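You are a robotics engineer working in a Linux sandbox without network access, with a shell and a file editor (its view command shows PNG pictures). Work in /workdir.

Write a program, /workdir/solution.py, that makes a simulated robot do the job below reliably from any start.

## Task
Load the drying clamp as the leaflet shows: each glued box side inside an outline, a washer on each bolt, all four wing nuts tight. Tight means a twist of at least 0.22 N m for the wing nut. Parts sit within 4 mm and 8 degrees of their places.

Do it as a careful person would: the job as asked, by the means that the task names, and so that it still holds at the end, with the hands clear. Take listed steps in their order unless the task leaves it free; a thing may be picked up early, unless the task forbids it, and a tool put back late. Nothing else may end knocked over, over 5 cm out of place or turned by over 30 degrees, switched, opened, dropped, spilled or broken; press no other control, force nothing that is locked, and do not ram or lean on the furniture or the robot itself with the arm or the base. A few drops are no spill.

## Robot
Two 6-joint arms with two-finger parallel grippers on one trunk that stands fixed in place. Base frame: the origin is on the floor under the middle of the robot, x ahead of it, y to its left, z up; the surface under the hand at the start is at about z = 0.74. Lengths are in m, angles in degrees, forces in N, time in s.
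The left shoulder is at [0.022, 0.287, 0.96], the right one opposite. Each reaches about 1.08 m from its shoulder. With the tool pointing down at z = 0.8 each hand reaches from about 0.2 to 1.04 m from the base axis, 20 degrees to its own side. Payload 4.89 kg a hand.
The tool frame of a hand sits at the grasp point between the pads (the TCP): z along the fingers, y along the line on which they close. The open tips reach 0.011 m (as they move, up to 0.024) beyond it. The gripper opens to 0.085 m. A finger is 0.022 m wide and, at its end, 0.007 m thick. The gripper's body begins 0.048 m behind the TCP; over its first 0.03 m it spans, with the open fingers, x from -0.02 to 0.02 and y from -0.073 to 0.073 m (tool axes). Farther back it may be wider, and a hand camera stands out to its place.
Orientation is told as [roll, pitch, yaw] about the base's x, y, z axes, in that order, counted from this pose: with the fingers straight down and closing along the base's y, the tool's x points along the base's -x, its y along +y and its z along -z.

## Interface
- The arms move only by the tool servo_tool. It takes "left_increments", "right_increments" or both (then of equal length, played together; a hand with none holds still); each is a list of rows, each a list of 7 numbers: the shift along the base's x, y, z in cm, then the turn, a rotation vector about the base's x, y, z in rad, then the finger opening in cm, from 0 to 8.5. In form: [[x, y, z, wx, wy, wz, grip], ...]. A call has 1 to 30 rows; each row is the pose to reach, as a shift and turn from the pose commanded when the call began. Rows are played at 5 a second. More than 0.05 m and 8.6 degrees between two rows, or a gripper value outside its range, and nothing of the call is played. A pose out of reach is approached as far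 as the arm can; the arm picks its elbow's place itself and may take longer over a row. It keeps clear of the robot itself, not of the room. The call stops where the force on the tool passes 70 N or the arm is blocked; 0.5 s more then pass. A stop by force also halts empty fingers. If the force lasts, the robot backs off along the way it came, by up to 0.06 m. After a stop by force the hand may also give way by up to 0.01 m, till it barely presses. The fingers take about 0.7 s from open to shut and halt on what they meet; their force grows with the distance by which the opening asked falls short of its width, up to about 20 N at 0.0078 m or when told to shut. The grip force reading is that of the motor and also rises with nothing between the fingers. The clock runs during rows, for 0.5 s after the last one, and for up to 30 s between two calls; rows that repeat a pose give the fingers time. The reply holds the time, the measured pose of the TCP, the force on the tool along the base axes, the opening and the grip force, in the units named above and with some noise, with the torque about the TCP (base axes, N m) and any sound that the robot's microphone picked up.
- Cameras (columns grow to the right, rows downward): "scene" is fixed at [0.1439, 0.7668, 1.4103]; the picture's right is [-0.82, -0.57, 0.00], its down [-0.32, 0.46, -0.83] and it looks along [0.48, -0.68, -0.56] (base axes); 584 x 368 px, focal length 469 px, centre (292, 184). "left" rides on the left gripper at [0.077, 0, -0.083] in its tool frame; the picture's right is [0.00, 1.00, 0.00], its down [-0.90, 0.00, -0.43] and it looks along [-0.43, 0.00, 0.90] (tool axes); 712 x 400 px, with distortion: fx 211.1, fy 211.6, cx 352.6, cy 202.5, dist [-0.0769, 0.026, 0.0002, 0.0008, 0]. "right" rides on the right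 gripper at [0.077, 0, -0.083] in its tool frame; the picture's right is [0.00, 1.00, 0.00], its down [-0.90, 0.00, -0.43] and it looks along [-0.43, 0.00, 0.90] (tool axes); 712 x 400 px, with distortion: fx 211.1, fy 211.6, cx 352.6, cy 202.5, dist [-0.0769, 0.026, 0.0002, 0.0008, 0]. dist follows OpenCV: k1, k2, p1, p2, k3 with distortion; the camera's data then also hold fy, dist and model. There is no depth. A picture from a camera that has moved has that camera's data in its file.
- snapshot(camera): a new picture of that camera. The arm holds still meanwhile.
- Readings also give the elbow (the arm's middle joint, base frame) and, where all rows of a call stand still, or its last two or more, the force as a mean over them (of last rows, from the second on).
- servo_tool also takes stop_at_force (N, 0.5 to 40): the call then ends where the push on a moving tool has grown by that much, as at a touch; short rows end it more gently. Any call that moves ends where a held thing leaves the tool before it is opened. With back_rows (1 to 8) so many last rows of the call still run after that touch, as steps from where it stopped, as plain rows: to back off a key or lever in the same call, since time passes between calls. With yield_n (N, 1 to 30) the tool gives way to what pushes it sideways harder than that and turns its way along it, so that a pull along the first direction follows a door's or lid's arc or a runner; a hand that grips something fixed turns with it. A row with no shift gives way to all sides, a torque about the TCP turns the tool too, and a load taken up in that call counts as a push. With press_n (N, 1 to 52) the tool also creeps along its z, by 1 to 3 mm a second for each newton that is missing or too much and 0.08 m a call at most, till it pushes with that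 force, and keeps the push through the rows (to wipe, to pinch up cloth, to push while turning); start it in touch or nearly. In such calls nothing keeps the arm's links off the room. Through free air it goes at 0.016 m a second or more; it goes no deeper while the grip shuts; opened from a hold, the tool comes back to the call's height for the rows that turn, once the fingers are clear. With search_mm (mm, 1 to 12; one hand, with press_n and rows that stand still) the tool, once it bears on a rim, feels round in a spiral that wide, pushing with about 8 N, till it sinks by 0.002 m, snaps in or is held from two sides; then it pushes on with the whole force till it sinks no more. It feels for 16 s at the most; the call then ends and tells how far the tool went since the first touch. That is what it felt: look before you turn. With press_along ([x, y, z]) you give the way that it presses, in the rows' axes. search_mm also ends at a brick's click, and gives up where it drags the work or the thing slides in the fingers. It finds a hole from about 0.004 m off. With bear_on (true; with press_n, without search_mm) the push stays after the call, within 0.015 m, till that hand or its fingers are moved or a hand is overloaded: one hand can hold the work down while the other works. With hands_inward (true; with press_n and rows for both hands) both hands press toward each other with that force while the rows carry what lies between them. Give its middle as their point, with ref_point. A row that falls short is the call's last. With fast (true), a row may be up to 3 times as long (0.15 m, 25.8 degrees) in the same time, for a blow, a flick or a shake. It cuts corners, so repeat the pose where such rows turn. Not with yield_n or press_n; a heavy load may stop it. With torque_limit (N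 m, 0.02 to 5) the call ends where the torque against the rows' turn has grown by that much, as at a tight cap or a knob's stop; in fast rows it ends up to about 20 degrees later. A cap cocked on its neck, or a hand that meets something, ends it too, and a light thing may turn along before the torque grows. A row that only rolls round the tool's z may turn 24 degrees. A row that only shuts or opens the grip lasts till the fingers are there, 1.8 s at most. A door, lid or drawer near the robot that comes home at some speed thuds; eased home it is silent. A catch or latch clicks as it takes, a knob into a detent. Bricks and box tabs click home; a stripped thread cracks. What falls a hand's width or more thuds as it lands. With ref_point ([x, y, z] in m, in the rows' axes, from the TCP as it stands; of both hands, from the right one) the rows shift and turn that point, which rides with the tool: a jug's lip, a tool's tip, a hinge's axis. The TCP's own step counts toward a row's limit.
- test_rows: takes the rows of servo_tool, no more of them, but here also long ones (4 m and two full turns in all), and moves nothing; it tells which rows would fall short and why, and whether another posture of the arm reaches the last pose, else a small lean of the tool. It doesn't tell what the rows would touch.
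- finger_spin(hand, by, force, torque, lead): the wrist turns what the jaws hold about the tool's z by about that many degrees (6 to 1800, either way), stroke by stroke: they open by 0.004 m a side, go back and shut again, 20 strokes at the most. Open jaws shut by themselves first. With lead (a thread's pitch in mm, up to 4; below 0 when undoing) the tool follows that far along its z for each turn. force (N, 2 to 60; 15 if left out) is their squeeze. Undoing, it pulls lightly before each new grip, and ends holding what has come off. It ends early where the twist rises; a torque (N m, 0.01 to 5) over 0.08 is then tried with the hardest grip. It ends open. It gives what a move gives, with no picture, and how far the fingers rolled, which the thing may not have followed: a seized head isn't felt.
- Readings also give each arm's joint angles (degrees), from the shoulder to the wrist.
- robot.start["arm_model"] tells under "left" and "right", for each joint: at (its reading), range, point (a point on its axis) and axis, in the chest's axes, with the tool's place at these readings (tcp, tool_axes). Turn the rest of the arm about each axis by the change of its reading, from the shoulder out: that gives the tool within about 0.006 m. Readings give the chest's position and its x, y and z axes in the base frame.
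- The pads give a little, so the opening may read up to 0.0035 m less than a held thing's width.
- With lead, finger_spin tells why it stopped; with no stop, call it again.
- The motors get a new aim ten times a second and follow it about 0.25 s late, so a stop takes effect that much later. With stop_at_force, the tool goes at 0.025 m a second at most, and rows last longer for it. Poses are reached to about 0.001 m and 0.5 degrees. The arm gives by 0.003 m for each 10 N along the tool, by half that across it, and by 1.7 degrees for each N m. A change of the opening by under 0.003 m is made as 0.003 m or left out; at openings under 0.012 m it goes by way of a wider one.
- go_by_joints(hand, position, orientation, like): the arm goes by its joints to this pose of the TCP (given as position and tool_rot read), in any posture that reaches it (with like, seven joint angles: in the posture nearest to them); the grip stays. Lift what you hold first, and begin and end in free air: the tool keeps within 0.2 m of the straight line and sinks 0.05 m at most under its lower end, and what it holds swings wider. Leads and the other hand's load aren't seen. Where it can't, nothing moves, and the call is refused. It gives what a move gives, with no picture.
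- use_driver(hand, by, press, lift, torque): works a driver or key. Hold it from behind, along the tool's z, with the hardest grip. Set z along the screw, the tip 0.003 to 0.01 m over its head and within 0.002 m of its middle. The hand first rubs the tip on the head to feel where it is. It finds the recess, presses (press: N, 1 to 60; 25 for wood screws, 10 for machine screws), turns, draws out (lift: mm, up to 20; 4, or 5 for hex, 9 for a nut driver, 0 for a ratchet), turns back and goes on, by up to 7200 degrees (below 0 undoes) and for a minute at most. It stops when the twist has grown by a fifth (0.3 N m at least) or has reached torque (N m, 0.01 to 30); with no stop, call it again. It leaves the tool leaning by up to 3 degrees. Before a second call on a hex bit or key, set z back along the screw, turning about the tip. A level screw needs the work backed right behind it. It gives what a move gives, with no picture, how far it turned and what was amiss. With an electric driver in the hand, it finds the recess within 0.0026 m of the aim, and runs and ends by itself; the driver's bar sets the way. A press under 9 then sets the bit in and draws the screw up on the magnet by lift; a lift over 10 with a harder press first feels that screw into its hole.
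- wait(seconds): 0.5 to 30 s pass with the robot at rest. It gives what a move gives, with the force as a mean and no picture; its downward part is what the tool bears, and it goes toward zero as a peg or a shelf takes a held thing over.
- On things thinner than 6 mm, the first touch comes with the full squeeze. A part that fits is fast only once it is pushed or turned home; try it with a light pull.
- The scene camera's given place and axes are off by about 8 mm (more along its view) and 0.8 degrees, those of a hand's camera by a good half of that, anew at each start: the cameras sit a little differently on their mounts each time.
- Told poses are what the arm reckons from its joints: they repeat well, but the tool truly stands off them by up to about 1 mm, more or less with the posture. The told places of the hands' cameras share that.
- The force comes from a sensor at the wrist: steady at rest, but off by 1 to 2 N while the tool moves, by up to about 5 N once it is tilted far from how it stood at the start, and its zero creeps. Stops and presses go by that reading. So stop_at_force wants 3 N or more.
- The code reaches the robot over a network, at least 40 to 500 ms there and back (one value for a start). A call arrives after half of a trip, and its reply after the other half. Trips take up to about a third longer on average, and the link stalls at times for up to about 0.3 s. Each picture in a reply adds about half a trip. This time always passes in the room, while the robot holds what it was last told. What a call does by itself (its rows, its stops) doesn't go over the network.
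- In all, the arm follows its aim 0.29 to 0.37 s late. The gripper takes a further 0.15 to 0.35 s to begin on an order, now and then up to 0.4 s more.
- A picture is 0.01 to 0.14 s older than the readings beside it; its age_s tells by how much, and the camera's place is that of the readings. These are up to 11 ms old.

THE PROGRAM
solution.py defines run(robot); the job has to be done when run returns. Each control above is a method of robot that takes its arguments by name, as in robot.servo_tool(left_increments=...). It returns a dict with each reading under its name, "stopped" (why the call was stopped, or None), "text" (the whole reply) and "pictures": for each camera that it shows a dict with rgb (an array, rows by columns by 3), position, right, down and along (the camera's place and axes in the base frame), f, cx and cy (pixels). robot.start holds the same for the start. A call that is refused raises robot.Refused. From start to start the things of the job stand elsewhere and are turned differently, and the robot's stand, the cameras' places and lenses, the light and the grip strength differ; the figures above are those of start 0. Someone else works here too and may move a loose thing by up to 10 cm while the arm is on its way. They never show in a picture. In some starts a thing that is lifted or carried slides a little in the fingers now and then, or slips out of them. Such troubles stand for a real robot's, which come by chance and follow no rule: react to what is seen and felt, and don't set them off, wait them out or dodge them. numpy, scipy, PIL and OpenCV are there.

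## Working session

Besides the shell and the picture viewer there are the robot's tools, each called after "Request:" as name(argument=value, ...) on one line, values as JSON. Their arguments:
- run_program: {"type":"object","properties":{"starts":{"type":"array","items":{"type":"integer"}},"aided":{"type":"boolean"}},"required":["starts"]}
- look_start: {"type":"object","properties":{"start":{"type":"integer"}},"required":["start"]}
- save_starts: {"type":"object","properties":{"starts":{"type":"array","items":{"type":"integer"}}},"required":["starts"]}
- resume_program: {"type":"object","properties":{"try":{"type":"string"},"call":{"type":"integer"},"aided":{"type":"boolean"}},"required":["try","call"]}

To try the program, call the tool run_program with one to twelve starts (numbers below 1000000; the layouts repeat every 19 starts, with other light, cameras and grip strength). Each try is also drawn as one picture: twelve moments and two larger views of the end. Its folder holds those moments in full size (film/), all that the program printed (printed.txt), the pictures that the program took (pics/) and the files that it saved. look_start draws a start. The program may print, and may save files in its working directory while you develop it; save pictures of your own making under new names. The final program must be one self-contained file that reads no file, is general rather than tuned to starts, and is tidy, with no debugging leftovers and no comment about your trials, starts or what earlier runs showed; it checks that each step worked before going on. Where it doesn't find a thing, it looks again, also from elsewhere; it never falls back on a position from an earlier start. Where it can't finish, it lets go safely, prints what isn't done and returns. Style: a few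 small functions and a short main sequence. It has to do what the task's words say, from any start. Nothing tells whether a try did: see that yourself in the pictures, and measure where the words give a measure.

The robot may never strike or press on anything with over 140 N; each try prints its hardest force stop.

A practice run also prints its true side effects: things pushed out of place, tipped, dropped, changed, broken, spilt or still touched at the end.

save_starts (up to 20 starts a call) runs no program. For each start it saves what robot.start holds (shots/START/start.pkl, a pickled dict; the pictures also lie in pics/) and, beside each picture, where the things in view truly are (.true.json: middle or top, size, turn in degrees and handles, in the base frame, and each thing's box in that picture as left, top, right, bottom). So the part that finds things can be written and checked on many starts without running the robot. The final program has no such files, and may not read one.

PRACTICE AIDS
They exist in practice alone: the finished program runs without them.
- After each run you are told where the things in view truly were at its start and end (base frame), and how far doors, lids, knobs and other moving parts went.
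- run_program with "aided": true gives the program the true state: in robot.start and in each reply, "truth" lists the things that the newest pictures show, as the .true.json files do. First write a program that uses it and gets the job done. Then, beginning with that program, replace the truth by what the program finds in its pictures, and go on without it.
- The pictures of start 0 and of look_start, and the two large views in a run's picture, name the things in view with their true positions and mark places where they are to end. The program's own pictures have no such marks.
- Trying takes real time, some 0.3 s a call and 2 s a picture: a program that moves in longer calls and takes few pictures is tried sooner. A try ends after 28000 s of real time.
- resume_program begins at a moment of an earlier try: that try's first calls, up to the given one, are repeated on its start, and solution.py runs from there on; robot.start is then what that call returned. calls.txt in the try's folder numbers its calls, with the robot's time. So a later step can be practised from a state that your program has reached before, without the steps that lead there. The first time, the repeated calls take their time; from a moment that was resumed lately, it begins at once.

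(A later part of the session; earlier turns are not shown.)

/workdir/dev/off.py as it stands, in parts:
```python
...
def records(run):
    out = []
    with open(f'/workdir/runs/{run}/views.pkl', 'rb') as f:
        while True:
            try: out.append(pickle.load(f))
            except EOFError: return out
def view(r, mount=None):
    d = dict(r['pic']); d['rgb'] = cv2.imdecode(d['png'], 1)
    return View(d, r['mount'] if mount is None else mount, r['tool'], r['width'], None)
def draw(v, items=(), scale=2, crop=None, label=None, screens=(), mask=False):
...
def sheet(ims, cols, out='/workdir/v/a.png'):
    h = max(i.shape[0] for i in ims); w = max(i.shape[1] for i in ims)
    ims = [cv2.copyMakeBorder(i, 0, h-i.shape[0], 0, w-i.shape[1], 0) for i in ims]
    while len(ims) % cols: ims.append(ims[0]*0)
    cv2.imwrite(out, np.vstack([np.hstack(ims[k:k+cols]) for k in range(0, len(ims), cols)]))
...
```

Request:
run_program(starts=[19,20,22,23,25,26,28,29,30,33], aided=true)

```text
start 19: the program ran to its end; ended at 1102 s after 490 calls; force stops 0; side effects: none; picture: runs/022_start19/film.png
truly, at the start (base frame, m): drying clamp base middle [0.678, 0.011, 0.788], turned -180.0 degrees; glued box side middle [0.655, -0.161, 0.752], turned -10.0 degrees; glued box side middle [0.575, -0.361, 0.752], turned -157.0 degrees; white caul middle [0.797, 0.398, 0.754], turned 33.0 degrees; glued box side middle [0.651, -0.278, 0.752], turned -90.0 degrees; glued box side middle [0.556, -0.278, 0.752], turned -90.0 degrees; white caul middle [0.603, 0.34, 0.754], turned -90.0 degrees; glued box side middle [0.666, -0.385, 0.752], turned 88.0 degrees; glued box side middle [0.499, -0.437, 0.749], turned 2.0 degrees; white caul middle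 [0.771, -0.22, 0.754], turned -90.0 degrees; beech batten middle [0.763, 0.22, 0.755], turned -90.0 degrees; beech batten middle [0.763, 0.164, 0.755], turned -90.0 degrees; washer middle [0.748, -0.34, 0.755], turned -90.0 degrees; washer middle [0.748, -0.392, 0.755], turned -90.0 degrees; washer middle [0.803, -0.34, 0.755], turned -90.0 degrees; washer middle [0.803, -0.392, 0.755], turned -90.0 degrees
truly, at the end (base frame, m): drying clamp base middle [0.678, 0.011, 0.788], turned -180.0 degrees; glued box side middle [0.655, -0.161, 0.752], turned -10.0 degrees; glued box side middle [0.63, 0.011, 0.778], turned 0.0 degrees; white caul middle [0.677, 0.012, 0.792], turned 0.0 degrees; glued box side middle [0.63, 0.011, 0.76], turned 0.0 degrees; white caul middle [0.678, 0.012, 0.774], turned -179.0 degrees; glued box side middle [0.726, 0.012, 0.796], turned -179.0 degrees; white caul middle [0.725, -0.115, 0.764], turned 7.0 degrees; beech batten middle [0.763, 0.22, 0.755], turned -90.0 degrees; beech batten middle [0.763, 0.164, 0.755], turned -90.0 degrees; washer middle [0.748, -0.34, 0.755], turned -90.0 degrees; washer middle [0.748, -0.392, 0.755], turned -90.0 degrees; washer middle [0.803, -0.34, 0.755], turned -90.0 degrees; washer middle [0.803, -0.392, 0.755], turned -90.0 degrees; wing nut middle [0.65, 0.186, 0.754], turned -6.0 degrees; wing nut middle [0.645, 0.124, 0.75], turned -158.0 degrees
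Not done, as no box side was found that can be picked up: 7 of 15 part

start 20: the program ran to its end; ended at 1350 s after 589 calls; force stops 0; side effects: none; picture: runs/022_start20/film.png
truly, at the start (base frame, m): drying clamp base middle [0.705, 0.013, 0.788], turned 115.0 degrees; glued box side middle [0.651, -0.143, 0.752], turned -76.0 degrees; glued box side middle [0.556, -0.19, 0.752], turned -90.0 degrees; white caul middle [0.79, 0.316, 0.754], turned -176.0 degrees; glued box side middle [0.651, -0.278, 0.752], turned -90.0 degrees; glued box side middle [0.514, -0.439, 0.75], turned -67.0 degrees; white caul middle [0.535, 0.401, 0.754], turned -94.0 degrees; glued box side middle [0.651, -0.366, 0.752], turned -90.0 degrees; glued box side middle [0.556, -0.366, 0.752], turned -90.0 degrees; white caul middle [0.771, -0.22, 0.754], turned -90.0 degrees; beech batten middle [0.735, 0.217, 0.755], turned 93.0 degrees; beech batten middle [0.763, 0.164, 0.755], turned -90.0 degrees; washer middle [0.748, -0.34, 0.755], turned -90.0 degrees; washer middle [0.748, -0.392, 0.755], turned -90.0 degrees; washer middle [0.803, -0.34, 0.755], turned -90.0 degrees; washer middle [0.803, -0.392, 0.755], turned -90.0 degrees
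truly, at the end (base frame, m): drying clamp base middle [0.705, 0.013, 0.788], turned 115.0 degrees; white caul middle [0.706, 0.013, 0.81], turned 115.0 degrees; white caul middle [0.705, 0.012, 0.792], turned -65.0 degrees; white caul middle [0.705, 0.013, 0.774], turned -65.0 degrees; beech batten middle [0.716, 0.139, 0.757], turned 88.0 degrees; beech batten middle [0.763, 0.166, 0.755], turned -91.0 degrees; washer middle [0.748, -0.34, 0.755], turned -90.0 degrees; washer middle [0.748, -0.392, 0.755], turned -90.0 degrees; washer middle [0.803, -0.34, 0.755], turned -90.0 degrees; washer middle [0.803, -0.392, 0.755], turned -90.0 degrees; wing nut middle [0.633, 0.22, 0.756], turned 0.0 degrees; wing nut middle [0.626, 0.172, 0.754], turned -82.0 degrees; wing nut middle [0.512, 0.285, 0.751], turned -159.0 degrees; wing nut middle [0.568, 0.118, 0.748], turned 85.0 degrees; caul board middle [0.678, 0.282, 0.743], turned -90.0 degrees; panel board middle [0.678, -0.278, 0.747], turned -90.0 degrees
Not done, as no batten was found that can be picked up: 9 of 15 parts

start 22: the program ran to its end; ended at 1654 s after 733 calls; force stops 0; side effects: none; picture: runs/022_start22/film.png
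truly, at the start (base frame, m): drying clamp base middle [0.8, -0.092, 0.788], turned -171.0 degrees; glued box side middle [0.753, -0.271, 0.752], turned -50.0 degrees; glued box side middle [0.658, -0.271, 0.752], turned 76.0 degrees; white caul middle [0.901, 0.25, 0.754], turned -157.0 degrees; glued box side middle [0.751, -0.378, 0.752], turned -90.0 degrees; glued box side middle [0.625, -0.548, 0.749], turned 126.0 degrees; white caul middle [0.679, 0.294, 0.754], turned -45.0 degrees; glued box side middle [0.784, -0.449, 0.752], turned 76.0 degrees; glued box side middle [0.656, -0.438, 0.752], turned -15.0 degrees; white caul middle [0.871, -0.32, 0.754], turned -90.0 degrees; beech batten middle [0.863, 0.12, 0.755], turned -90.0 degrees; beech batten middle [0.863, 0.064, 0.755], turned -90.0 degrees; washer middle [0.848, -0.44, 0.755], turned -90.0 degrees; washer middle [0.848, -0.492, 0.755], turned -90.0 degrees; washer middle [0.903, -0.44, 0.755], turned -90.0 degrees; washer middle [0.903, -0.492, 0.755], turned -90.0 degrees
truly, at the end (base frame, m): drying clamp base middle [0.8, -0.092, 0.788], turned -171.0 degrees; white caul middle [0.799, -0.092, 0.81], turned -171.0 degrees; white caul middle [0.8, -0.092, 0.792], turned -171.0 degrees; white caul middle [0.8, -0.091, 0.774], turned 9.0 degrees; beech batten middle [0.848, -0.084, 0.817], turned 9.0 degrees; beech batten middle [0.753, -0.099, 0.817], turned -171.0 degrees; washer middle [0.853, -0.198, 0.751], turned 98.0 degrees; washer middle [0.744, -0.048, 0.827], turned -1.0 degrees; washer middle [0.839, -0.034, 0.827], turned -1.0 degrees; washer middle [0.855, -0.135, 0.827], turned -1.0 degrees; wing nut middle [0.708, 0.128, 0.754], turned 61.0 degrees; wing nut middle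 [0.717, 0.035, 0.748], turned -97.0 degrees; wing nut middle [0.66, 0.163, 0.754], turned 171.0 degrees; wing nut middle [0.646, 0.03, 0.748], turned -123.0 degrees; small yellow t-shirt middle [0.619, 0.637, 0.772], its own corners (two of the hem, then the upper outer ends) [[0.528, 0.607, 0.746], [0.614, 0.599, 0.742], [0.693, 0.566, 0.743], [0.587, 0.732, 0.741]], the middle of its top edge [0.708, 0.683, 0.747], 23% lying open
Not done, as no washer was found that can be picked up: 14 of 15 parts

start 23: the program ran to its end; ended at 1173 s after 509 calls; force stops 0; side effects: none; picture: runs/022_start23/film.png
truly, at the start (base frame, m): drying clamp base middle [0.694, -0.003, 0.788], turned -92.0 degrees; glued box side middle [0.651, -0.19, 0.752], turned -90.0 degrees; glued box side middle [0.549, -0.154, 0.752], turned -4.0 degrees; white caul middle [0.782, 0.423, 0.754], turned -59.0 degrees; glued box side middle [0.651, -0.278, 0.752], turned -90.0 degrees; glued box side middle [0.556, -0.278, 0.752], turned -90.0 degrees; white caul middle [0.552, 0.396, 0.754], turned -120.0 degrees; glued box side middle [0.651, -0.393, 0.752], turned 22.0 degrees; glued box side middle [0.556, -0.366, 0.752], turned -90.0 degrees; white caul middle [0.771, -0.22, 0.754], turned -90.0 degrees; beech batten middle [0.763, 0.22, 0.755], turned -90.0 degrees; beech batten middle [0.763, 0.164, 0.755], turned -90.0 degrees; washer middle [0.748, -0.34, 0.755], turned -90.0 degrees; washer middle [0.748, -0.392, 0.755], turned -90.0 degrees; washer middle [0.803, -0.34, 0.755], turned -90.0 degrees; washer middle [0.803, -0.392, 0.755], turned -90.0 degrees
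truly, at the end (base frame, m): drying clamp base middle [0.694, -0.003, 0.788], turned -92.0 degrees; glued box side middle [0.692, -0.052, 0.778], turned -92.0 degrees; glued box side middle [0.692, -0.052, 0.796], turned -92.0 degrees; white caul middle [0.695, -0.004, 0.792], turned -92.0 degrees; glued box side middle [0.697, 0.045, 0.76], turned -93.0 degrees; glued box side middle [0.692, -0.052, 0.76], turned -92.0 degrees; white caul middle [0.695, -0.004, 0.81], turned -92.0 degrees; glued box side middle [0.696, 0.044, 0.796], turned 88.0 degrees; glued box side middle [0.696, 0.044, 0.778], turned -92.0 degrees; white caul middle [0.695, -0.004, 0.774], turned -92.0 degrees; beech batten middle [0.719, 0.107, 0.749], turned -92.0 degrees; beech batten middle [0.696, 0.045, 0.817], turned -92.0 degrees; washer middle [0.748, -0.34, 0.755], turned -90.0 degrees; washer middle [0.748, -0.392, 0.755], turned -90.0 degrees; washer middle [0.803, -0.34, 0.755], turned -90.0 degrees; washer middle [0.803, -0.392, 0.755], turned -90.0 degrees
Not done, as no batten was found that can be picked up: 10 of 15 parts

start 25: the program ran to its end; ended at 1373 s after 639 calls; force stops 0; side effects: none; picture: runs/022_start25/film.png
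truly, at the start (base frame, m): drying clamp base middle [0.713, -0.117, 0.788], turned -17.0 degrees; glued box side middle [0.689, -0.287, 0.752], turned -92.0 degrees; glued box side middle [0.595, -0.284, 0.752], turned -92.0 degrees; white caul middle [0.843, 0.288, 0.754], turned -81.0 degrees; glued box side middle [0.687, -0.375, 0.752], turned -92.0 degrees; glued box side middle [0.592, -0.372, 0.752], turned -92.0 degrees; white caul middle [0.59, 0.279, 0.754], turned 58.0 degrees; glued box side middle [0.709, -0.494, 0.752], turned 0.0 degrees; glued box side middle [0.623, -0.538, 0.75], turned 112.0 degrees; white caul middle [0.809, -0.32, 0.754], turned -92.0 degrees; beech batten middle [0.798, 0.011, 0.749], turned -88.0 degrees; beech batten middle [0.813, 0.064, 0.755], turned -90.0 degrees; washer middle [0.782, -0.44, 0.755], turned -92.0 degrees; washer middle [0.78, -0.492, 0.755], turned -92.0 degrees; washer middle [0.837, -0.442, 0.755], turned -92.0 degrees; washer middle [0.835, -0.494, 0.755], turned -92.0 degrees
truly, at the end (base frame, m): drying clamp base middle [0.725, -0.08, 0.788], turned -17.0 degrees; glued box side middle [0.678, -0.068, 0.76], turned -17.0 degrees; white caul middle [0.753, 0.018, 0.777], turned 163.0 degrees; glued box side middle [0.676, -0.076, 0.778], turned -16.0 degrees; glued box side middle [0.762, -0.082, 0.846], turned -170.0 degrees; white caul middle [0.737, -0.095, 0.833], turned -170.0 degrees; glued box side middle [0.768, -0.104, 0.778], turned 164.0 degrees; glued box side middle [0.683, -0.086, 0.812], turned 27.0 degrees; white caul middle [0.725, -0.08, 0.774], turned -17.0 degrees; beech batten middle [0.798, 0.012, 0.749], turned -88.0 degrees; beech batten middle [0.813, 0.065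, 0.755], turned -90.0 degrees; washer middle [0.773, -0.468, 0.755], turned -92.0 degrees; washer middle [0.771, -0.52, 0.755], turned -92.0 degrees; washer middle [0.829, -0.463, 0.752], turned -92.0 degrees; washer middle [0.827, -0.516, 0.752], turned -92.0 degrees; wing nut middle [0.683, 0.12, 0.756], turned 0.0 degrees
Not done, as no caul was found that can be picked up: 8 of 15 parts ar

start 26: the program ran to its end; ended at 1171 s after 481 calls; force stops 0; side effects: none; picture: runs/022_start26/film.png
truly, at the start (base frame, m): drying clamp base middle [0.615, -0.058, 0.788], turned 179.0 degrees; glued box side middle [0.618, -0.193, 0.752], turned 5.0 degrees; glued box side middle [0.492, -0.213, 0.752], turned -84.0 degrees; white caul middle [0.767, 0.352, 0.754], turned 128.0 degrees; glued box side middle [0.576, -0.337, 0.752], turned -7.0 degrees; glued box side middle [0.492, -0.349, 0.752], turned -64.0 degrees; white caul middle [0.532, 0.333, 0.754], turned -44.0 degrees; glued box side middle [0.615, -0.478, 0.751], turned -141.0 degrees; glued box side middle [0.497, -0.487, 0.75], turned -103.0 degrees; white caul middle [0.721, -0.27, 0.754], turned -90.0 degrees; beech batten middle [0.713, 0.17, 0.755], turned -90.0 degrees; beech batten middle [0.695, 0.084, 0.753], turned -90.0 degrees; washer middle [0.698, -0.39, 0.755], turned -90.0 degrees; washer middle [0.698, -0.442, 0.755], turned -90.0 degrees; washer middle [0.753, -0.39, 0.755], turned -90.0 degrees; washer middle [0.753, -0.442, 0.755], turned -90.0 degrees
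truly, at the end (base frame, m): drying clamp base middle [0.616, -0.063, 0.788], turned 177.0 degrees; white caul middle [0.618, 0.05, 0.765], turned -3.0 degrees; white caul middle [0.616, -0.063, 0.792], turned 177.0 degrees; glued box side middle [0.664, -0.068, 0.796], turned -3.0 degrees; glued box side middle [0.569, -0.063, 0.796], turned -3.0 degrees; white caul middle [0.617, -0.064, 0.774], turned -3.0 degrees; beech batten middle [0.715, 0.196, 0.755], turned -91.0 degrees; beech batten middle [0.696, 0.136, 0.755], turned -92.0 degrees; washer middle [0.698, -0.39, 0.755], turned -90.0 degrees; washer middle [0.698, -0.442, 0.755], turned -90.0 degrees; washer middle [0.753, -0.39, 0.755], turned -90.0 degrees; washer middle [0.753, -0.442, 0.755], turned -90.0 degrees; wing nut middle [0.516, 0.062, 0.747], turned 28.0 degrees; wing nut middle [0.584, 0.143, 0.756], turned -1.0 degrees; wing nut middle [0.481, 0.165, 0.754], turned -83.0 degrees; wing nut middle [0.574, 0.183, 0.754], turned -152.0 degrees
Not done, as no caul was found that can be picked up: 8 of 15 parts ar

start 28: the program ran to its end; ended at 1344 s after 539 calls; force stops 0; side effects: none; picture: runs/022_start28/film.png
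truly, at the start (base frame, m): drying clamp base middle [0.725, -0.027, 0.788], turned 5.0 degrees; glued box side middle [0.748, -0.206, 0.752], turned -90.0 degrees; glued box side middle [0.653, -0.207, 0.752], turned -90.0 degrees; white caul middle [0.91, 0.407, 0.754], turned 65.0 degrees; glued box side middle [0.748, -0.294, 0.752], turned -90.0 degrees; glued box side middle [0.653, -0.295, 0.752], turned -90.0 degrees; white caul middle [0.626, 0.371, 0.754], turned 125.0 degrees; glued box side middle [0.775, -0.388, 0.752], turned -72.0 degrees; glued box side middle [0.487, -0.395, 0.746], turned -104.0 degrees; white caul middle [0.868, -0.236, 0.754], turned -90.0 degrees; beech batten middle [0.827, 0.18, 0.755], turned 41.0 degrees; beech batten middle [0.872, -0.001, 0.749], turned -176.0 degrees; washer middle [0.845, -0.356, 0.755], turned -90.0 degrees; washer middle [0.845, -0.408, 0.755], turned -90.0 degrees; washer middle [0.9, -0.356, 0.755], turned -90.0 degrees; washer middle [0.9, -0.408, 0.755], turned -90.0 degrees
truly, at the end (base frame, m): drying clamp base middle [0.725, -0.027, 0.788], turned 5.0 degrees; glued box side middle [0.677, -0.03, 0.778], turned 5.0 degrees; white caul middle [0.724, -0.027, 0.81], turned 5.0 degrees; glued box side middle [0.678, -0.032, 0.76], turned 5.0 degrees; white caul middle [0.725, -0.027, 0.792], turned 5.0 degrees; glued box side middle [0.678, -0.032, 0.796], turned -175.0 degrees; white caul middle [0.724, -0.027, 0.774], turned 5.0 degrees; beech batten middle [0.773, -0.022, 0.817], turned 5.0 degrees; beech batten middle [0.75, -0.019, 0.821], turned 27.0 degrees; washer middle [0.845, -0.356, 0.755], turned -90.0 degrees; washer middle [0.845, -0.408, 0.755], turned -90.0 degrees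; wing nut middle [0.733, 0.22, 0.756], turned 0.0 degrees; wing nut middle [0.708, 0.109, 0.747], turned -49.0 degrees; wing nut middle [0.65, 0.175, 0.754], turned -104.0 degrees; wing nut middle [0.65, 0.124, 0.747], turned 3.0 degrees; small yellow t-shirt middle [0.619, 0.737, 0.772], its own corners (two of the hem, then the upper outer ends) [[0.528, 0.707, 0.746], [0.614, 0.699, 0.742], [0.693, 0.666, 0.743], [0.587, 0.832, 0.741]], the middle of its top edge [0.708, 0.783, 0.747], 23% lying open
Not done, as a batten is not where it was: 10 of 15 parts are loaded,

start 29: the program ran to its end; ended at 1369 s after 680 calls; force stops 0; side effects: none; picture: runs/022_start29/film.png
truly, at the start (base frame, m): drying clamp base middle [0.697, -0.012, 0.788], turned -87.0 degrees; glued box side middle [0.651, -0.163, 0.752], turned -118.0 degrees; glued box side middle [0.556, -0.19, 0.752], turned -90.0 degrees; white caul middle [0.759, 0.359, 0.754], turned -91.0 degrees; glued box side middle [0.651, -0.278, 0.752], turned -90.0 degrees; glued box side middle [0.569, -0.281, 0.752], turned 164.0 degrees; white caul middle [0.571, 0.398, 0.754], turned 77.0 degrees; glued box side middle [0.67, -0.422, 0.752], turned -55.0 degrees; glued box side middle [0.482, -0.393, 0.749], turned -39.0 degrees; white caul middle [0.771, -0.22, 0.754], turned -90.0 degrees; beech batten middle [0.763, 0.22, 0.755], turned -90.0 degrees; beech batten middle [0.763, 0.164, 0.755], turned -90.0 degrees; washer middle [0.748, -0.34, 0.755], turned -90.0 degrees; washer middle [0.748, -0.392, 0.755], turned -90.0 degrees; washer middle [0.803, -0.34, 0.755], turned -90.0 degrees; washer middle [0.803, -0.392, 0.755], turned -90.0 degrees
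truly, at the end (base frame, m): drying clamp base middle [0.697, -0.012, 0.788], turned -87.0 degrees; glued box side middle [0.7, -0.06, 0.76], turned -88.0 degrees; white caul middle [0.697, -0.012, 0.792], turned -87.0 degrees; white caul middle [0.697, -0.012, 0.81], turned 92.0 degrees; glued box side middle [0.698, -0.06, 0.796], turned -87.0 degrees; glued box side middle [0.7, -0.06, 0.778], turned -87.0 degrees; white caul middle [0.698, -0.012, 0.774], turned -87.0 degrees; beech batten middle [0.694, 0.036, 0.817], turned -88.0 degrees; beech batten middle [0.698, -0.06, 0.817], turned -87.0 degrees; washer middle [0.75, -0.058, 0.827], turned -78.0 degrees; washer middle [0.648, -0.062, 0.827], turned -78.0 degrees; washer middle [0.746, 0.039, 0.827], turned -78.0 degrees; washer middle [0.643, 0.034, 0.827], turned -116.0 degrees; wing nut middle [0.646, 0.172, 0.754], turned 139.0 degrees; wing nut middle [0.639, 0.117, 0.747], turned 8.0 degrees; wing nut middle [0.644, 0.034, 0.845], turned -112.0 degrees
The clamp is loaded; its wing nuts bear  N m.

start 30: the program ran to its end; ended at 1840 s after 829 calls; force stops 0; side effects: none; picture: runs/022_start30/film.png
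truly, at the start (base frame, m): drying clamp base middle [0.712, -0.001, 0.788], turned -163.0 degrees; glued box side middle [0.651, -0.19, 0.752], turned -90.0 degrees; glued box side middle [0.541, -0.174, 0.752], turned -108.0 degrees; white caul middle [0.771, 0.416, 0.754], turned -104.0 degrees; glued box side middle [0.651, -0.278, 0.752], turned -90.0 degrees; glued box side middle [0.556, -0.278, 0.752], turned -90.0 degrees; white caul middle [0.603, 0.34, 0.754], turned -90.0 degrees; glued box side middle [0.684, -0.427, 0.751], turned 26.0 degrees; glued box side middle [0.579, -0.437, 0.75], turned -28.0 degrees; white caul middle [0.771, -0.22, 0.754], turned -90.0 degrees; beech batten middle [0.763, 0.22, 0.755], turned -90.0 degrees; beech batten middle [0.763, 0.164, 0.755], turned -90.0 degrees; washer middle [0.748, -0.34, 0.755], turned -90.0 degrees; washer middle [0.748, -0.392, 0.755], turned -90.0 degrees; washer middle [0.803, -0.34, 0.755], turned -90.0 degrees; washer middle [0.803, -0.392, 0.755], turned -90.0 degrees
truly, at the end (base frame, m): drying clamp base middle [0.712, -0.001, 0.788], turned -163.0 degrees; glued box side middle [0.666, -0.013, 0.778], turned 17.0 degrees; white caul middle [0.712, -0.002, 0.792], turned -163.0 degrees; glued box side middle [0.666, -0.015, 0.76], turned 17.0 degrees; white caul middle [0.711, -0.001, 0.774], turned -163.0 degrees; glued box side middle [0.666, -0.014, 0.796], turned 17.0 degrees; white caul middle [0.712, -0.001, 0.81], turned -163.0 degrees; beech batten middle [0.758, 0.014, 0.817], turned 17.0 degrees; beech batten middle [0.669, 0.021, 0.821], turned -112.0 degrees; washer middle [0.749, -0.399, 0.755], turned -94.0 degrees; washer middle [0.745, -0.451, 0.755], turned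 -94.0 degrees; washer middle [0.804, -0.403, 0.755], turned -94.0 degrees; washer middle [0.8, -0.455, 0.755], turned -94.0 degrees; wing nut middle [0.633, 0.22, 0.756], turned 0.0 degrees; wing nut middle [0.618, 0.163, 0.754], turned -9.0 degrees; wing nut middle [0.58, 0.216, 0.754], turned 4.0 degrees
Not done, as no batten was found that can be picked up: 10 of 15 parts

start 33: the program ran to its end; ended at 1596 s after 843 calls; force stops 0; side effects: none; picture: runs/022_start33/film.png
truly, at the start (base frame, m): drying clamp base middle [0.763, -0.014, 0.788], turned -36.0 degrees; glued box side middle [0.751, -0.19, 0.752], turned -90.0 degrees; glued box side middle [0.656, -0.19, 0.752], turned -90.0 degrees; white caul middle [0.943, 0.389, 0.754], turned 116.0 degrees; glued box side middle [0.751, -0.278, 0.752], turned -90.0 degrees; glued box side middle [0.656, -0.278, 0.752], turned -90.0 degrees; white caul middle [0.651, 0.382, 0.754], turned 12.0 degrees; glued box side middle [0.73, -0.381, 0.752], turned -179.0 degrees; glued box side middle [0.631, -0.397, 0.752], turned -47.0 degrees; white caul middle [0.871, -0.22, 0.754], turned -90.0 degrees; beech batten middle [0.863, 0.22, 0.755], turned -90.0 degrees; beech batten middle [0.863, 0.164, 0.755], turned -90.0 degrees; washer middle [0.848, -0.34, 0.755], turned -90.0 degrees; washer middle [0.848, -0.392, 0.755], turned -90.0 degrees; washer middle [0.903, -0.34, 0.755], turned -90.0 degrees; washer middle [0.903, -0.392, 0.755], turned -90.0 degrees
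truly, at the end (base frame, m): drying clamp base middle [0.763, -0.014, 0.788], turned -36.0 degrees; white caul middle [0.763, -0.014, 0.792], turned 144.0 degrees; glued box side middle [0.802, -0.041, 0.796], turned -36.0 degrees; white caul middle [0.763, -0.015, 0.81], turned 144.0 degrees; glued box side middle [0.802, -0.041, 0.76], turned -35.0 degrees; white caul middle [0.763, -0.013, 0.774], turned -35.0 degrees; beech batten middle [0.802, -0.042, 0.817], turned 145.0 degrees; beech batten middle [0.724, 0.013, 0.817], turned -36.0 degrees; washer middle [0.938, -0.112, 0.741], turned -90.0 degrees; washer middle [0.754, 0.056, 0.827], turned -45.0 degrees; washer middle [0.773, -0.083, 0.827], turned -45.0 degrees; washer middle [0.832, 0.0, 0.827], turned -45.0 degrees; wing nut middle [0.715, 0.23, 0.754], turned -104.0 degrees; wing nut middle [0.732, 0.151, 0.754], turned -81.0 degrees; wing nut middle [0.659, 0.121, 0.747], turned 14.0 degrees; wing nut middle [0.664, 0.171, 0.756], turned 1.0 degrees
CRASH ^^
    return umr_minimum(a, axis, None, out, keepdims, initial, where)
ValueError: zero-size array to reduction operation minimum which has no identity
```

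```bash
cd /workdir/runs; cat > ../dev/drops.sh <<'EOF'
#!/bin/bash
# usage: drops.sh RUN [n]: the log from the last DROP on
f=/workdir/runs/$1/log.txt; n=$(grep -n DROP $f | tail -1 | cut -d: -f1)
tail -n +$n $f | grep -v "clamp 0\|Mishap: dropped\|left the tool" | sed 's/np.float64//g; s/Mishap: //' | cut -c1-125 | head -${2:-22}
EOF
chmod +x ../dev/drops.sh; for s in 19 20 23 25 26; do echo "== $s $(grep -c DROP 022_start$s/log.txt)"; ../dev/drops.sh 022_start$s 20; done
```

```text
== 19 2
#59 DROP box side 6 0.029
#68 on clamp box side [45.927, -6.393, 41.904] 0.254 0.745 0
no box side was found that can be picked up.
#82 on clamp box side [45.939, -6.105, 41.93] 0.38 0.728 0
#87 plan left box side [0.724, 0.007, 0.789] [-98.8] 0
#89 confirm box side 0.826 0.801 1.0 [0.2, -0.2, 0.4, -0.0, 0.5, -0.1] 0.79
#89 picked box side short -0.052 width 48.1 [0.9, -0.7, -0.3]
#90 hold box side [0.75, 0.74, 0.6, 0.75] 0.821 [0.5, -0.1, 0.0, 0.6, -0.0, -0.2] 48.1
#90 put box side 0.319 [-0.1, -1.1, 0.0]
#92 lies box side 0.643 1.0 [-0.2, 0.7, -0.3, 0.8, -0.4, 0.9]
--- saved at call 333 stack 7 0
no box side was found that can be picked up.
#101 on clamp box side [47.741, 0.971, 42.156] 0.718 0.738 0
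#101 on clamp box side [47.75, 0.969, 42.174] 0.775 0.738 4
no box side was found that can be picked up.
#115 on clamp box side [47.663, 1.01, 42.379] 0.749 0.754 0
#115 on clamp box side [47.698, 1.018, 42.248] 1.132 0.752 4
no box side was found that can be picked up.
#129 on clamp box side [47.705, 0.967, 41.992] 0.603 0.747 0
#129 on clamp box side [47.715, 0.967, 42.016] 0.694 0.747 4
== 20 3
#110 DROP batten 9 0.115
#115 found batten [0.763, 0.163, 0.746] 90 1 0.721 False
#119 on clamp batten [106.439, -61.843, 5.989] 54.094 0.663 4
#124 plan left batten [0.763, 0.163, 0.746] [0.2] 0
#126 confirm batten 0.636 0.59 1.0 [0.2, 0.2, 0.4, 0.4, -0.3, 0.1] 0.746
#126 short 20.501 [0.2, 0.6, 0.4] [-0.12, 0.03, 0.03]
the fingers met something beside a batten.
#131 found batten [0.763, 0.165, 0.746] 89 1 0.789 False
#135 on clamp batten [108.369, -61.739, 3.566] 58.056 0.695 4
#137 confirm batten 0.669 0.639 0.891 [-0.0, 0.2, 0.5, -0.0, -0.0, 0.1] 0.747
#137 shoved [0.762, 0.165, 0.747] [-21.339, 13.025, 0.0] 8.751 [-20.999, 12.462, 0.018] False [0.5, 0.1, 0.1]
no batten was found that can be picked up.
#142 found batten [0.763, 0.165, 0.746] 89 1 0.737 False
#146 on clamp batten [108.385, -61.771, 3.577] 57.875 0.705 4
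#148 confirm batten 0.673 0.643 0.902 [0.1, 0.3, 0.7, 0.1, 0.4, -0.0] 0.746
#148 shoved [0.763, 0.165, 0.746] [-21.348, 13.01, 0.0] 8.346 [-20.389, 12.59, -0.177] False [0.4, 0.8, 0.8]
no batten was found that can be picked up.
#153 found batten [0.763, 0.165, 0.746] 89 1 0.762 False
#157 on clamp batten [108.48, -61.738, 3.509] 58.262 0.692 4
#159 confirm batten 0.669 0.648 0.902 [0.2, 0.2, 0.1, 0.0, -0.2, 0.0] 0.746
== 23 3
#96 DROP batten 9 0.099
#101 found batten [0.72, 0.106, 0.739] 88 0 0.89 False
#101 found batten [0.763, 0.163, 0.746] 90 1 0.79 False
#101 plan left batten [0.763, 0.163, 0.746] [0.2] 0
#103 confirm batten 0.426 0.066 1.0 [0.2, 0.5, 0.0, -0.1, 0.1, -0.2] 0.746
a batten is not where it was.
#108 found batten [0.719, 0.106, 0.74] 88 1 0.899 False
#108 found batten [0.754, 0.219, 0.747] 86 0 0.818 False
#108 plan left batten [0.754, 0.219, 0.747] [79.0, 0.0] 0
#110 confirm batten 0.746 0.708 1.0 [0.1, -0.2, -0.9, -0.0, -0.1, -0.1] 0.746
#110 picked batten short 0.11 width 26.0 [-0.2, 0.7, 0.4]
#111 hold batten [0.81, 0.8, 0.79, 0.8] 0.935 [-0.9, 0.2, -0.2, 0.1, -0.8, -0.0] 26.0
#111 over [0.0, 0.0] [0.0, -0.3, -0.4]
#111 put batten -0.448 [-0.2, 0.2, 0.9]
#113 lies batten 0.749 1.0 [-0.0, -0.1, -0.3, 0.7, 0.6, 0.4]
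--- saved at call 439 stack 10 0
#113 plan left batten [0.719, 0.106, 0.74] [79.0] 0
#115 confirm batten 0.852 0.787 0.968 [-0.1, 0.1, -0.7, -0.2, -0.7, 0.1] 0.739
#115 short 6.911 [-0.1, 0.2, -0.9] [-0.06, -0.02, 0.03]
the fingers met something beside a batten.
== 25 2
#58 DROP caul 5 0.085
#63 found caul [0.588, 0.278, 0.746] 58 0 0.859 False
#67 on clamp caul [-0.298, -0.598, 17.553] 0.248 0.571 0
#67 on clamp caul [-0.306, -0.604, 17.517] 0.345 0.572 4
#72 plan left caul [0.588, 0.278, 0.746] [0.5] 0
#74 confirm caul 0.889 0.853 0.871 [0.1, -0.3, 0.1, -0.2, 0.0, -0.0] 0.746
#74 picked caul short -2.507 width 12.1 [-0.2, 0.4, 4.1]
#75 hold caul [0.77, 0.77, 0.62, 0.77] 0.633 [-0.1, -1.0, -0.3, 0.0, 0.1, -0.0] 12.1
#75 rim [0.0, 0.0] 7.374 [-1.0, 0.3, 0.6] [-0.03, -0.09, 0.01]
#75 rim [-0.369, 0.338] 7.887 [0.0, -0.6, 1.2] [0.06, -0.04, 0.0]
#75 rim [0.062, -0.704] 3.086 [-1.4, -0.1, 0.6] [0.05, -0.05, 0.05]
#75 rim [0.527, 0.687] 3.285 [-0.5, -0.3, 1.6] [0.1, -0.02, 0.0]
#75 rim [-0.985, -0.174] 3.277 [0.4, -0.9, 0.8] [0.06, -0.08, 0.09]
#75 rim [0.943, -0.6] 3.376 [-0.5, 0.0, 1.6] [0.0, -0.04, 0.01]
#75 rim [-0.318, 1.183] 3.781 [0.2, -4.2, -0.1] [0.0, -0.01, 0.06]
#75 rim [-0.609, -1.174] 2.871 [0.1, -1.1, 0.7] [-0.05, -0.1, 0.03]
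#75 rim [1.328, 0.486] 3.381 [-2.7, -1.7, 1.4] [-0.03, -0.12, 0.03]
#75 rim [-1.387, 0.572] 3.683 [-0.9, -1.4, 0.3] [0.03, -0.13, 0.01]
#75 rim [0.671, -1.432] 2.871 [-0.4, 0.0, 2.0] [0.13, -0.04, 0.05]
#75 rim [0.496, 1.583] 3.887 [-1.2, -4.3, 0.3] [-0.01, -0.11, 0.02]
== 26 2
#54 DROP caul 5 0.088
#59 found caul [0.533, 0.333, 0.747] 136 0 0.847 False
#63 on clamp caul [-0.319, 0.27, 17.551] 0.223 0.595 0
#63 on clamp caul [-0.328, 0.268, 17.497] 0.176 0.594 4
#68 plan left caul [0.533, 0.333, 0.747] [0.7] 0
#70 confirm caul 0.887 0.858 0.864 [-0.4, -0.3, -0.3, 0.3, 0.0, 0.0] 0.746
#70 picked caul short -2.456 width 12.2 [-0.2, 0.3, 0.8]
#71 hold caul [0.76, 0.76, 0.58, 0.76] 0.653 [1.1, 1.0, -0.2, -0.1, -0.1, -0.1] 12.2
#71 rim [0.0, 0.0] 3.161 [-0.8, 0.2, -1.1] [-0.02, -0.12, 0.0]
#71 over [-0.369, 0.338] [-0.9, -0.6, -0.5]
#71 put caul 0.462 [-0.6, -0.2, 1.0]
#73 lies caul 0.78 1.0 [-0.8, 1.1, 0.3, 0.3, -0.1, 0.3]
--- saved at call 275 stack 6 0
#73 plan right box side [0.496, -0.487, 0.743] [6.5, 3.3] 6
#75 confirm box side 0.819 0.846 1.0 [-0.2, -0.4, 0.4, -0.1, 0.1, -0.3] 0.743
#75 picked box side short 0.066 width 48.0 [-0.5, -0.3, 0.3]
#76 hold box side [0.73, 0.73, 0.71, 0.74] 0.821 [0.6, 0.1, -0.3, -0.1, -0.4, -0.1] 48.0
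#76 put box side -0.685 [-1.2, -0.8, 0.7]
#78 lies box side 0.774 1.0 [-0.8, 0.8, -0.8, -0.2, -1.3, 0.2]
--- saved at call 300 stack 7 0
```

```bash
cd /workdir/dev; python3 - <<'EOF'
from off import *
ims=[]
for s in (19,20,22,23,25,26,28,30,33):
    R=records(f'022_start{s}')
    c=[r for r in R if r['tag'].endswith('circle_clamp')]
    r=c[-3] if s not in (20,23,26) else [r for r in R if r['tag'].endswith('survey') and r['side']=='left'][-2]
    ims.append(draw(view(r),scale=0.9,label=str(s),crop=(70,0,640,330)))
sheet(ims,3)
EOF
```

```text
(no output)
```

View /workdir/v/a.png

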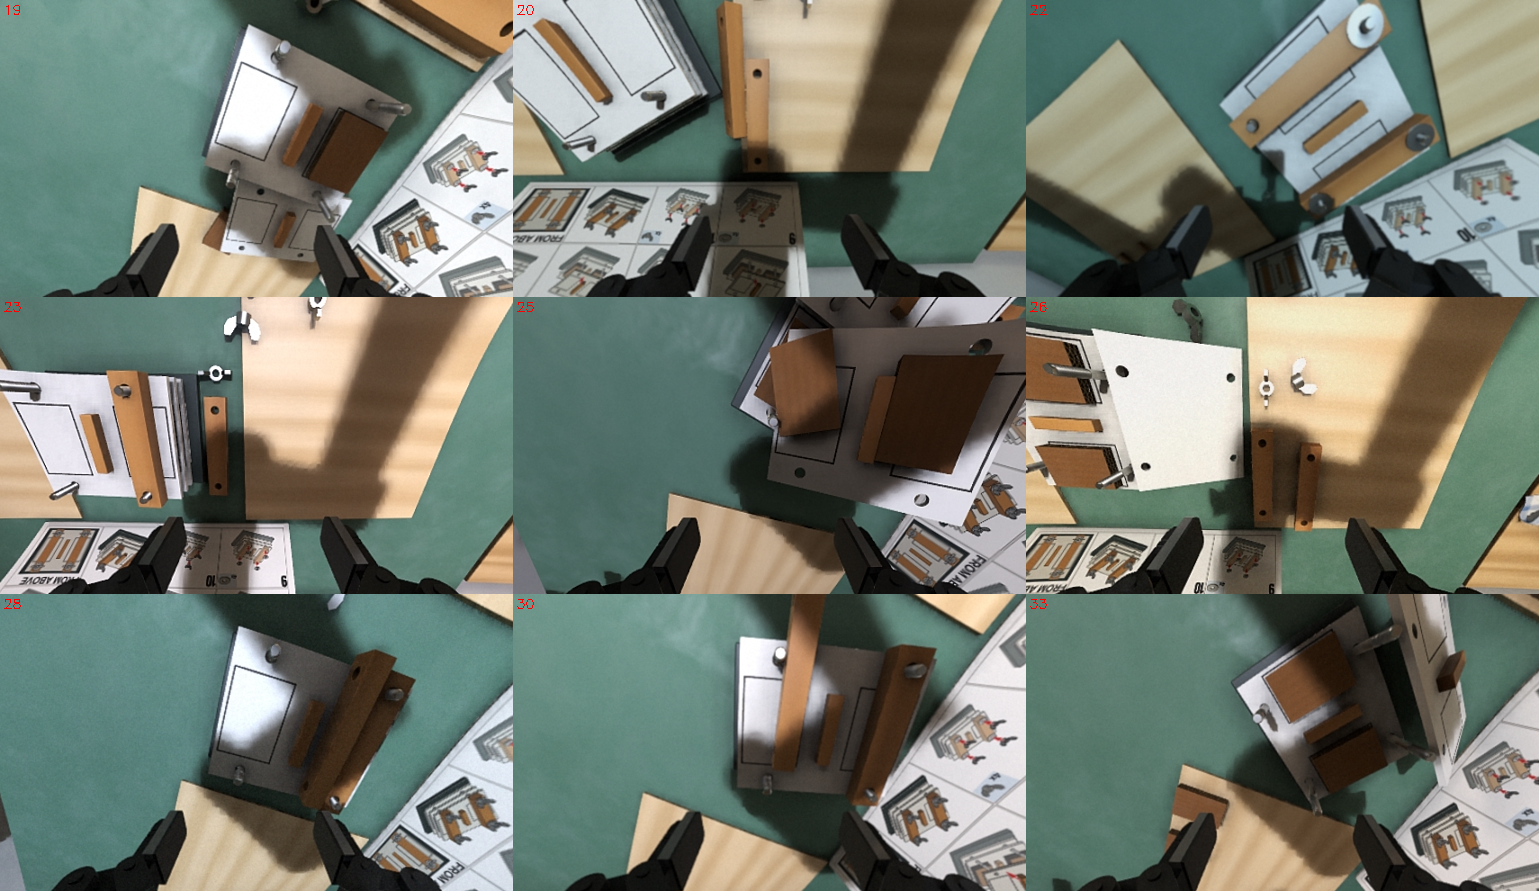

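```bash
cd /workdir/runs; for s in 19 20 22 23 25 26 28 29 30 33; do echo "== $s"; awk '/DROP/{printf "\n  %s %s n=%s: ", $1, $3, $(NF-1); f=1; next} f&&/on clamp/{gsub(/[\[\],]/,""); if ($(NF-2)>3 || $(NF)==0) printf "C(%d,%d,%d t%d s%.2f) ", $(NF-5),$(NF-4),$(NF-3),$(NF-2),$(NF-1)} f&&/Mishap/&&!/dropped/{printf "[%s %s %s %s] ", $2,$3,$4,$5} f&&/ plan /{gsub(/[\[\],]/,""); printf "P "} f&&/shoved/{printf "S "} f&&/saved/{printf "OK"; f=0}' 022_start$s/log.txt | cut -c1-330; echo; done
```

```text
== 19

  #32 caul n=2: P OK
  #59 box n=6: C(45,-6,41 t0 s0.74) [no box side was] C(45,-6,41 t0 s0.73) P OK

== 20

  #37 box n=3: C(-15,26,26 t2 s0.66) P [a box side is] C(-15,26,32 t19 s0.70) P OK
  #69 caul n=5: P OK
  #110 batten n=9: C(106,-61,5 t54 s0.66) P [the fingers met something] C(108,-61,3 t58 s0.69) S [no batten was found] C(108,-61,3 t57 s0.70) S [no batten was found] C(108,-61,3 t58 s0.69) S [no batten was found] C(108,-61,3 t58 s0.69) S [no batten was found] 

== 22

  #49 box n=4: P OK
  #76 caul n=8: C(12,23,78 t23 s0.77) P OK
  #97 batten n=10: C(4,95,41 t46 s0.73) P OK
  #118 washer n=12: C(47,51,72 t0 s0.52) P OK

== 23

  #27 box n=1: C(47,0,6 t1 s0.72) C(-78,17,6 t0 s0.66) P OK
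  #58 caul n=5: C(0,0,17 t0 s0.57) C(90,-2,47 t47 s0.71) P OK
  #96 batten n=9: P [a batten is not] P OK

== 25

  #22 box n=0: C(54,-11,6 t1 s0.82) P OK
  #58 caul n=5: C(0,0,17 t0 s0.57) P [the caul doesn't go] C(0,0,17 t0 s0.56) C(-1,-93,49 t40 s0.76) P OK

== 26

  #37 box n=3: P OK
  #54 caul n=5: C(0,0,17 t0 s0.59) P OK

== 28

  #47 caul n=5: C(-4,7,63 t32 s0.81) P OK
  #68 box n=7: P OK
  #90 batten n=10: [no batten was found] [no batten was found] [no batten was found] [no batten was found] P [a batten is not] 

== 29

  #37 box n=3: C(24,6,23 t7 s0.57) P [a box side is] C(23,6,30 t15 s0.66) P OK
  #69 caul n=5: C(83,-15,47 t44 s0.68) P OK
  #105 batten n=10: C(2,-17,75 t0 s0.75) P OK
  #131 washer n=13: C(48,-51,73 t0 s0.61) C(-2,38,60 t31 s0.67) P OK
  #159 wing n=15: P OK

== 30

  #32 caul n=2: P [the left arm was] P [the caul doesn't go] C(16,-106,38 t46 s0.61) P [the left arm was] P OK
  #115 box n=7: C(48,0,42 t0 s0.74) [no box side was] C(48,0,42 t0 s0.68) C(-57,-20,65 t46 s0.78) P OK
  #176 batten n=10: C(48,0,64 t1 s0.66) [no batten was found] C(48,0,64 t1 s0.71) [no batten was found] C(48,0,64 t1 s0.67) [no batten was found] C(48,0,64 t1 s0.73) [no batten was found] C(48,0,64 t1 s0.69) [no batten was found] 

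== 33

  #22 box n=0: P OK
  #61 caul n=5: C(0,0,18 t0 s0.58) P [the caul doesn't go] C(0,0,18 t0 s0.60) P [the caul doesn't go] C(0,0,18 t0 s0.60) C(-2,-99,39 t49 s0.66) P [the caul doesn't go] C(0,0,18 t0 s0.59) C(-6,-104,35 t44 s0.71) P OK
  #138 batten n=9: P OK
  #155 washer n=11: P OK
```

```bash
cd /workdir/runs; for s in 22 33; do echo "== $s"; ../dev/drops.sh 022_start$s 14; done; for s in 29 33; do grep -A12 "DROP washer" 022_start$s/log.txt | grep -v "clamp 0" | cut -c1-120 | head -12; done
```

```text
== 22
#118 DROP washer 12 0.074
#123 found washer [0.849, -0.493, 0.754] 90 1 0.707 False
#123 found washer [0.904, -0.493, 0.754] 90 0 0.695 False
#127 on clamp washer [47.734, 51.354, 72.741] 0.73 0.524 0
#132 plan right washer [0.904, -0.493, 0.754] [0.3, 0.2] 0
#134 confirm washer 0.657 0.584 1.0 [0.1, 0.0, 0.3, -0.4, 0.0, -0.0] 0.754
#134 picked washer short -2.137 width 23.9 [-0.8, -0.3, 0.6]
#135 hold washer [0.55] 0.828 [0.0, 1.0, -0.1, -3.3, 0.1, -0.0] 23.9
#135 over [0.0, 0.0] [-0.9, -0.4, 0.6]
#135 put washer -0.085 [-0.7, -0.2, 2.0]
#137 lies washer 0.793 1.0 [0.4, 0.4, 0.9, -0.2, -0.1, 0.0]
--- saved at call 552 stack 13 0
#137 plan right washer [0.849, -0.493, 0.754] [0.3] 0
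#139 confirm washer 0.679 0.605 1.0 [0.1, 0.1, 0.4, -0.7, 0.1, 0.0] 0.754
== 33
#155 DROP washer 11 0.099
#160 found washer [0.903, -0.393, 0.754] 90 0 0.69 False
#160 found washer [0.848, -0.393, 0.753] 90 0 0.647 False
#160 found washer [0.903, -0.341, 0.754] 90 1 0.592 False
#160 found washer [0.937, -0.113, 0.74] 0 1 0.554 False
#160 plan right washer [0.903, -0.393, 0.754] [0.1, 0.1, 11.4, 83.3] 0
#162 confirm washer 0.658 0.639 1.0 [0.3, 0.2, 1.4, -0.6, 0.3, 0.0] 0.755
#162 picked washer short -1.788 width 24.0 [-0.1, 0.1, 1.7]
#163 hold washer [0.53] 0.859 [-0.3, 1.0, -0.1, -0.9, -0.1, 0.0] 24.0
#163 rim [0.0, 0.0] -0.498 [-0.4, -0.8, 1.9] [0.08, -0.03, 0.03]
#163 rim [-0.369, 0.338] 0.002 [-0.1, 0.1, 2.5] [-0.01, -0.02, 0.01]
#163 over [0.062, -0.704] [-0.4, -0.2, 1.5]
#163 put washer 0.015 [0.5, 0.2, 2.5]
#165 lies washer 0.609 1.0 [-0.7, -0.1, -0.1, -0.0, -0.0, 0.0]
#131 DROP washer 13 0.076
Mishap: dropped.
#136 found washer [0.749, -0.394, 0.753] 90 1 0.723 False
#140 on clamp washer [48.438, -51.257, 73.562] 0.27 0.613 0
#140 on clamp washer [-2.599, 38.872, 60.754] 31.523 0.67 4
#140 plan left washer [0.66, -0.018, 0.813] [0.2, -45.5] 18
#142 confirm washer 0.754 0.786 1.0 [-0.3, 2.3, 0.2, 0.3, 0.6, 0.0] 0.813
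#142 picked washer short -2.134 width 23.2 [-0.3, 0.0, 1.3]
#143 hold washer [0.77] 0.812 [0.8, 0.8, 0.1, 1.9, 0.0, 0.0] 23.2
#143 over [0.0, 0.0] [0.5, -0.8, 0.3]
#143 put washer -0.649 [1.2, -1.3, 1.1]
#145 lies washer 0.667 1.0 [-0.0, 0.7, -0.2, 0.0, -0.0, -0.0]
#155 DROP washer 11 0.099
Mishap: dropped.
#160 found washer [0.903, -0.393, 0.754] 90 0 0.69 False
#160 found washer [0.848, -0.393, 0.753] 90 0 0.647 False
#160 found washer [0.903, -0.341, 0.754] 90 1 0.592 False
#160 found washer [0.937, -0.113, 0.74] 0 1 0.554 False
#160 plan right washer [0.903, -0.393, 0.754] [0.1, 0.1, 11.4, 83.3] 0
#162 confirm washer 0.658 0.639 1.0 [0.3, 0.2, 1.4, -0.6, 0.3, 0.0] 0.755
#162 picked washer short -1.788 width 24.0 [-0.1, 0.1, 1.7]
#163 hold washer [0.53] 0.859 [-0.3, 1.0, -0.1, -0.9, -0.1, 0.0] 24.0
#163 rim [0.0, 0.0] -0.498 [-0.4, -0.8, 1.9] [0.08, -0.03, 0.03]
#163 rim [-0.369, 0.338] 0.002 [-0.1, 0.1, 2.5] [-0.01, -0.02, 0.01]
```

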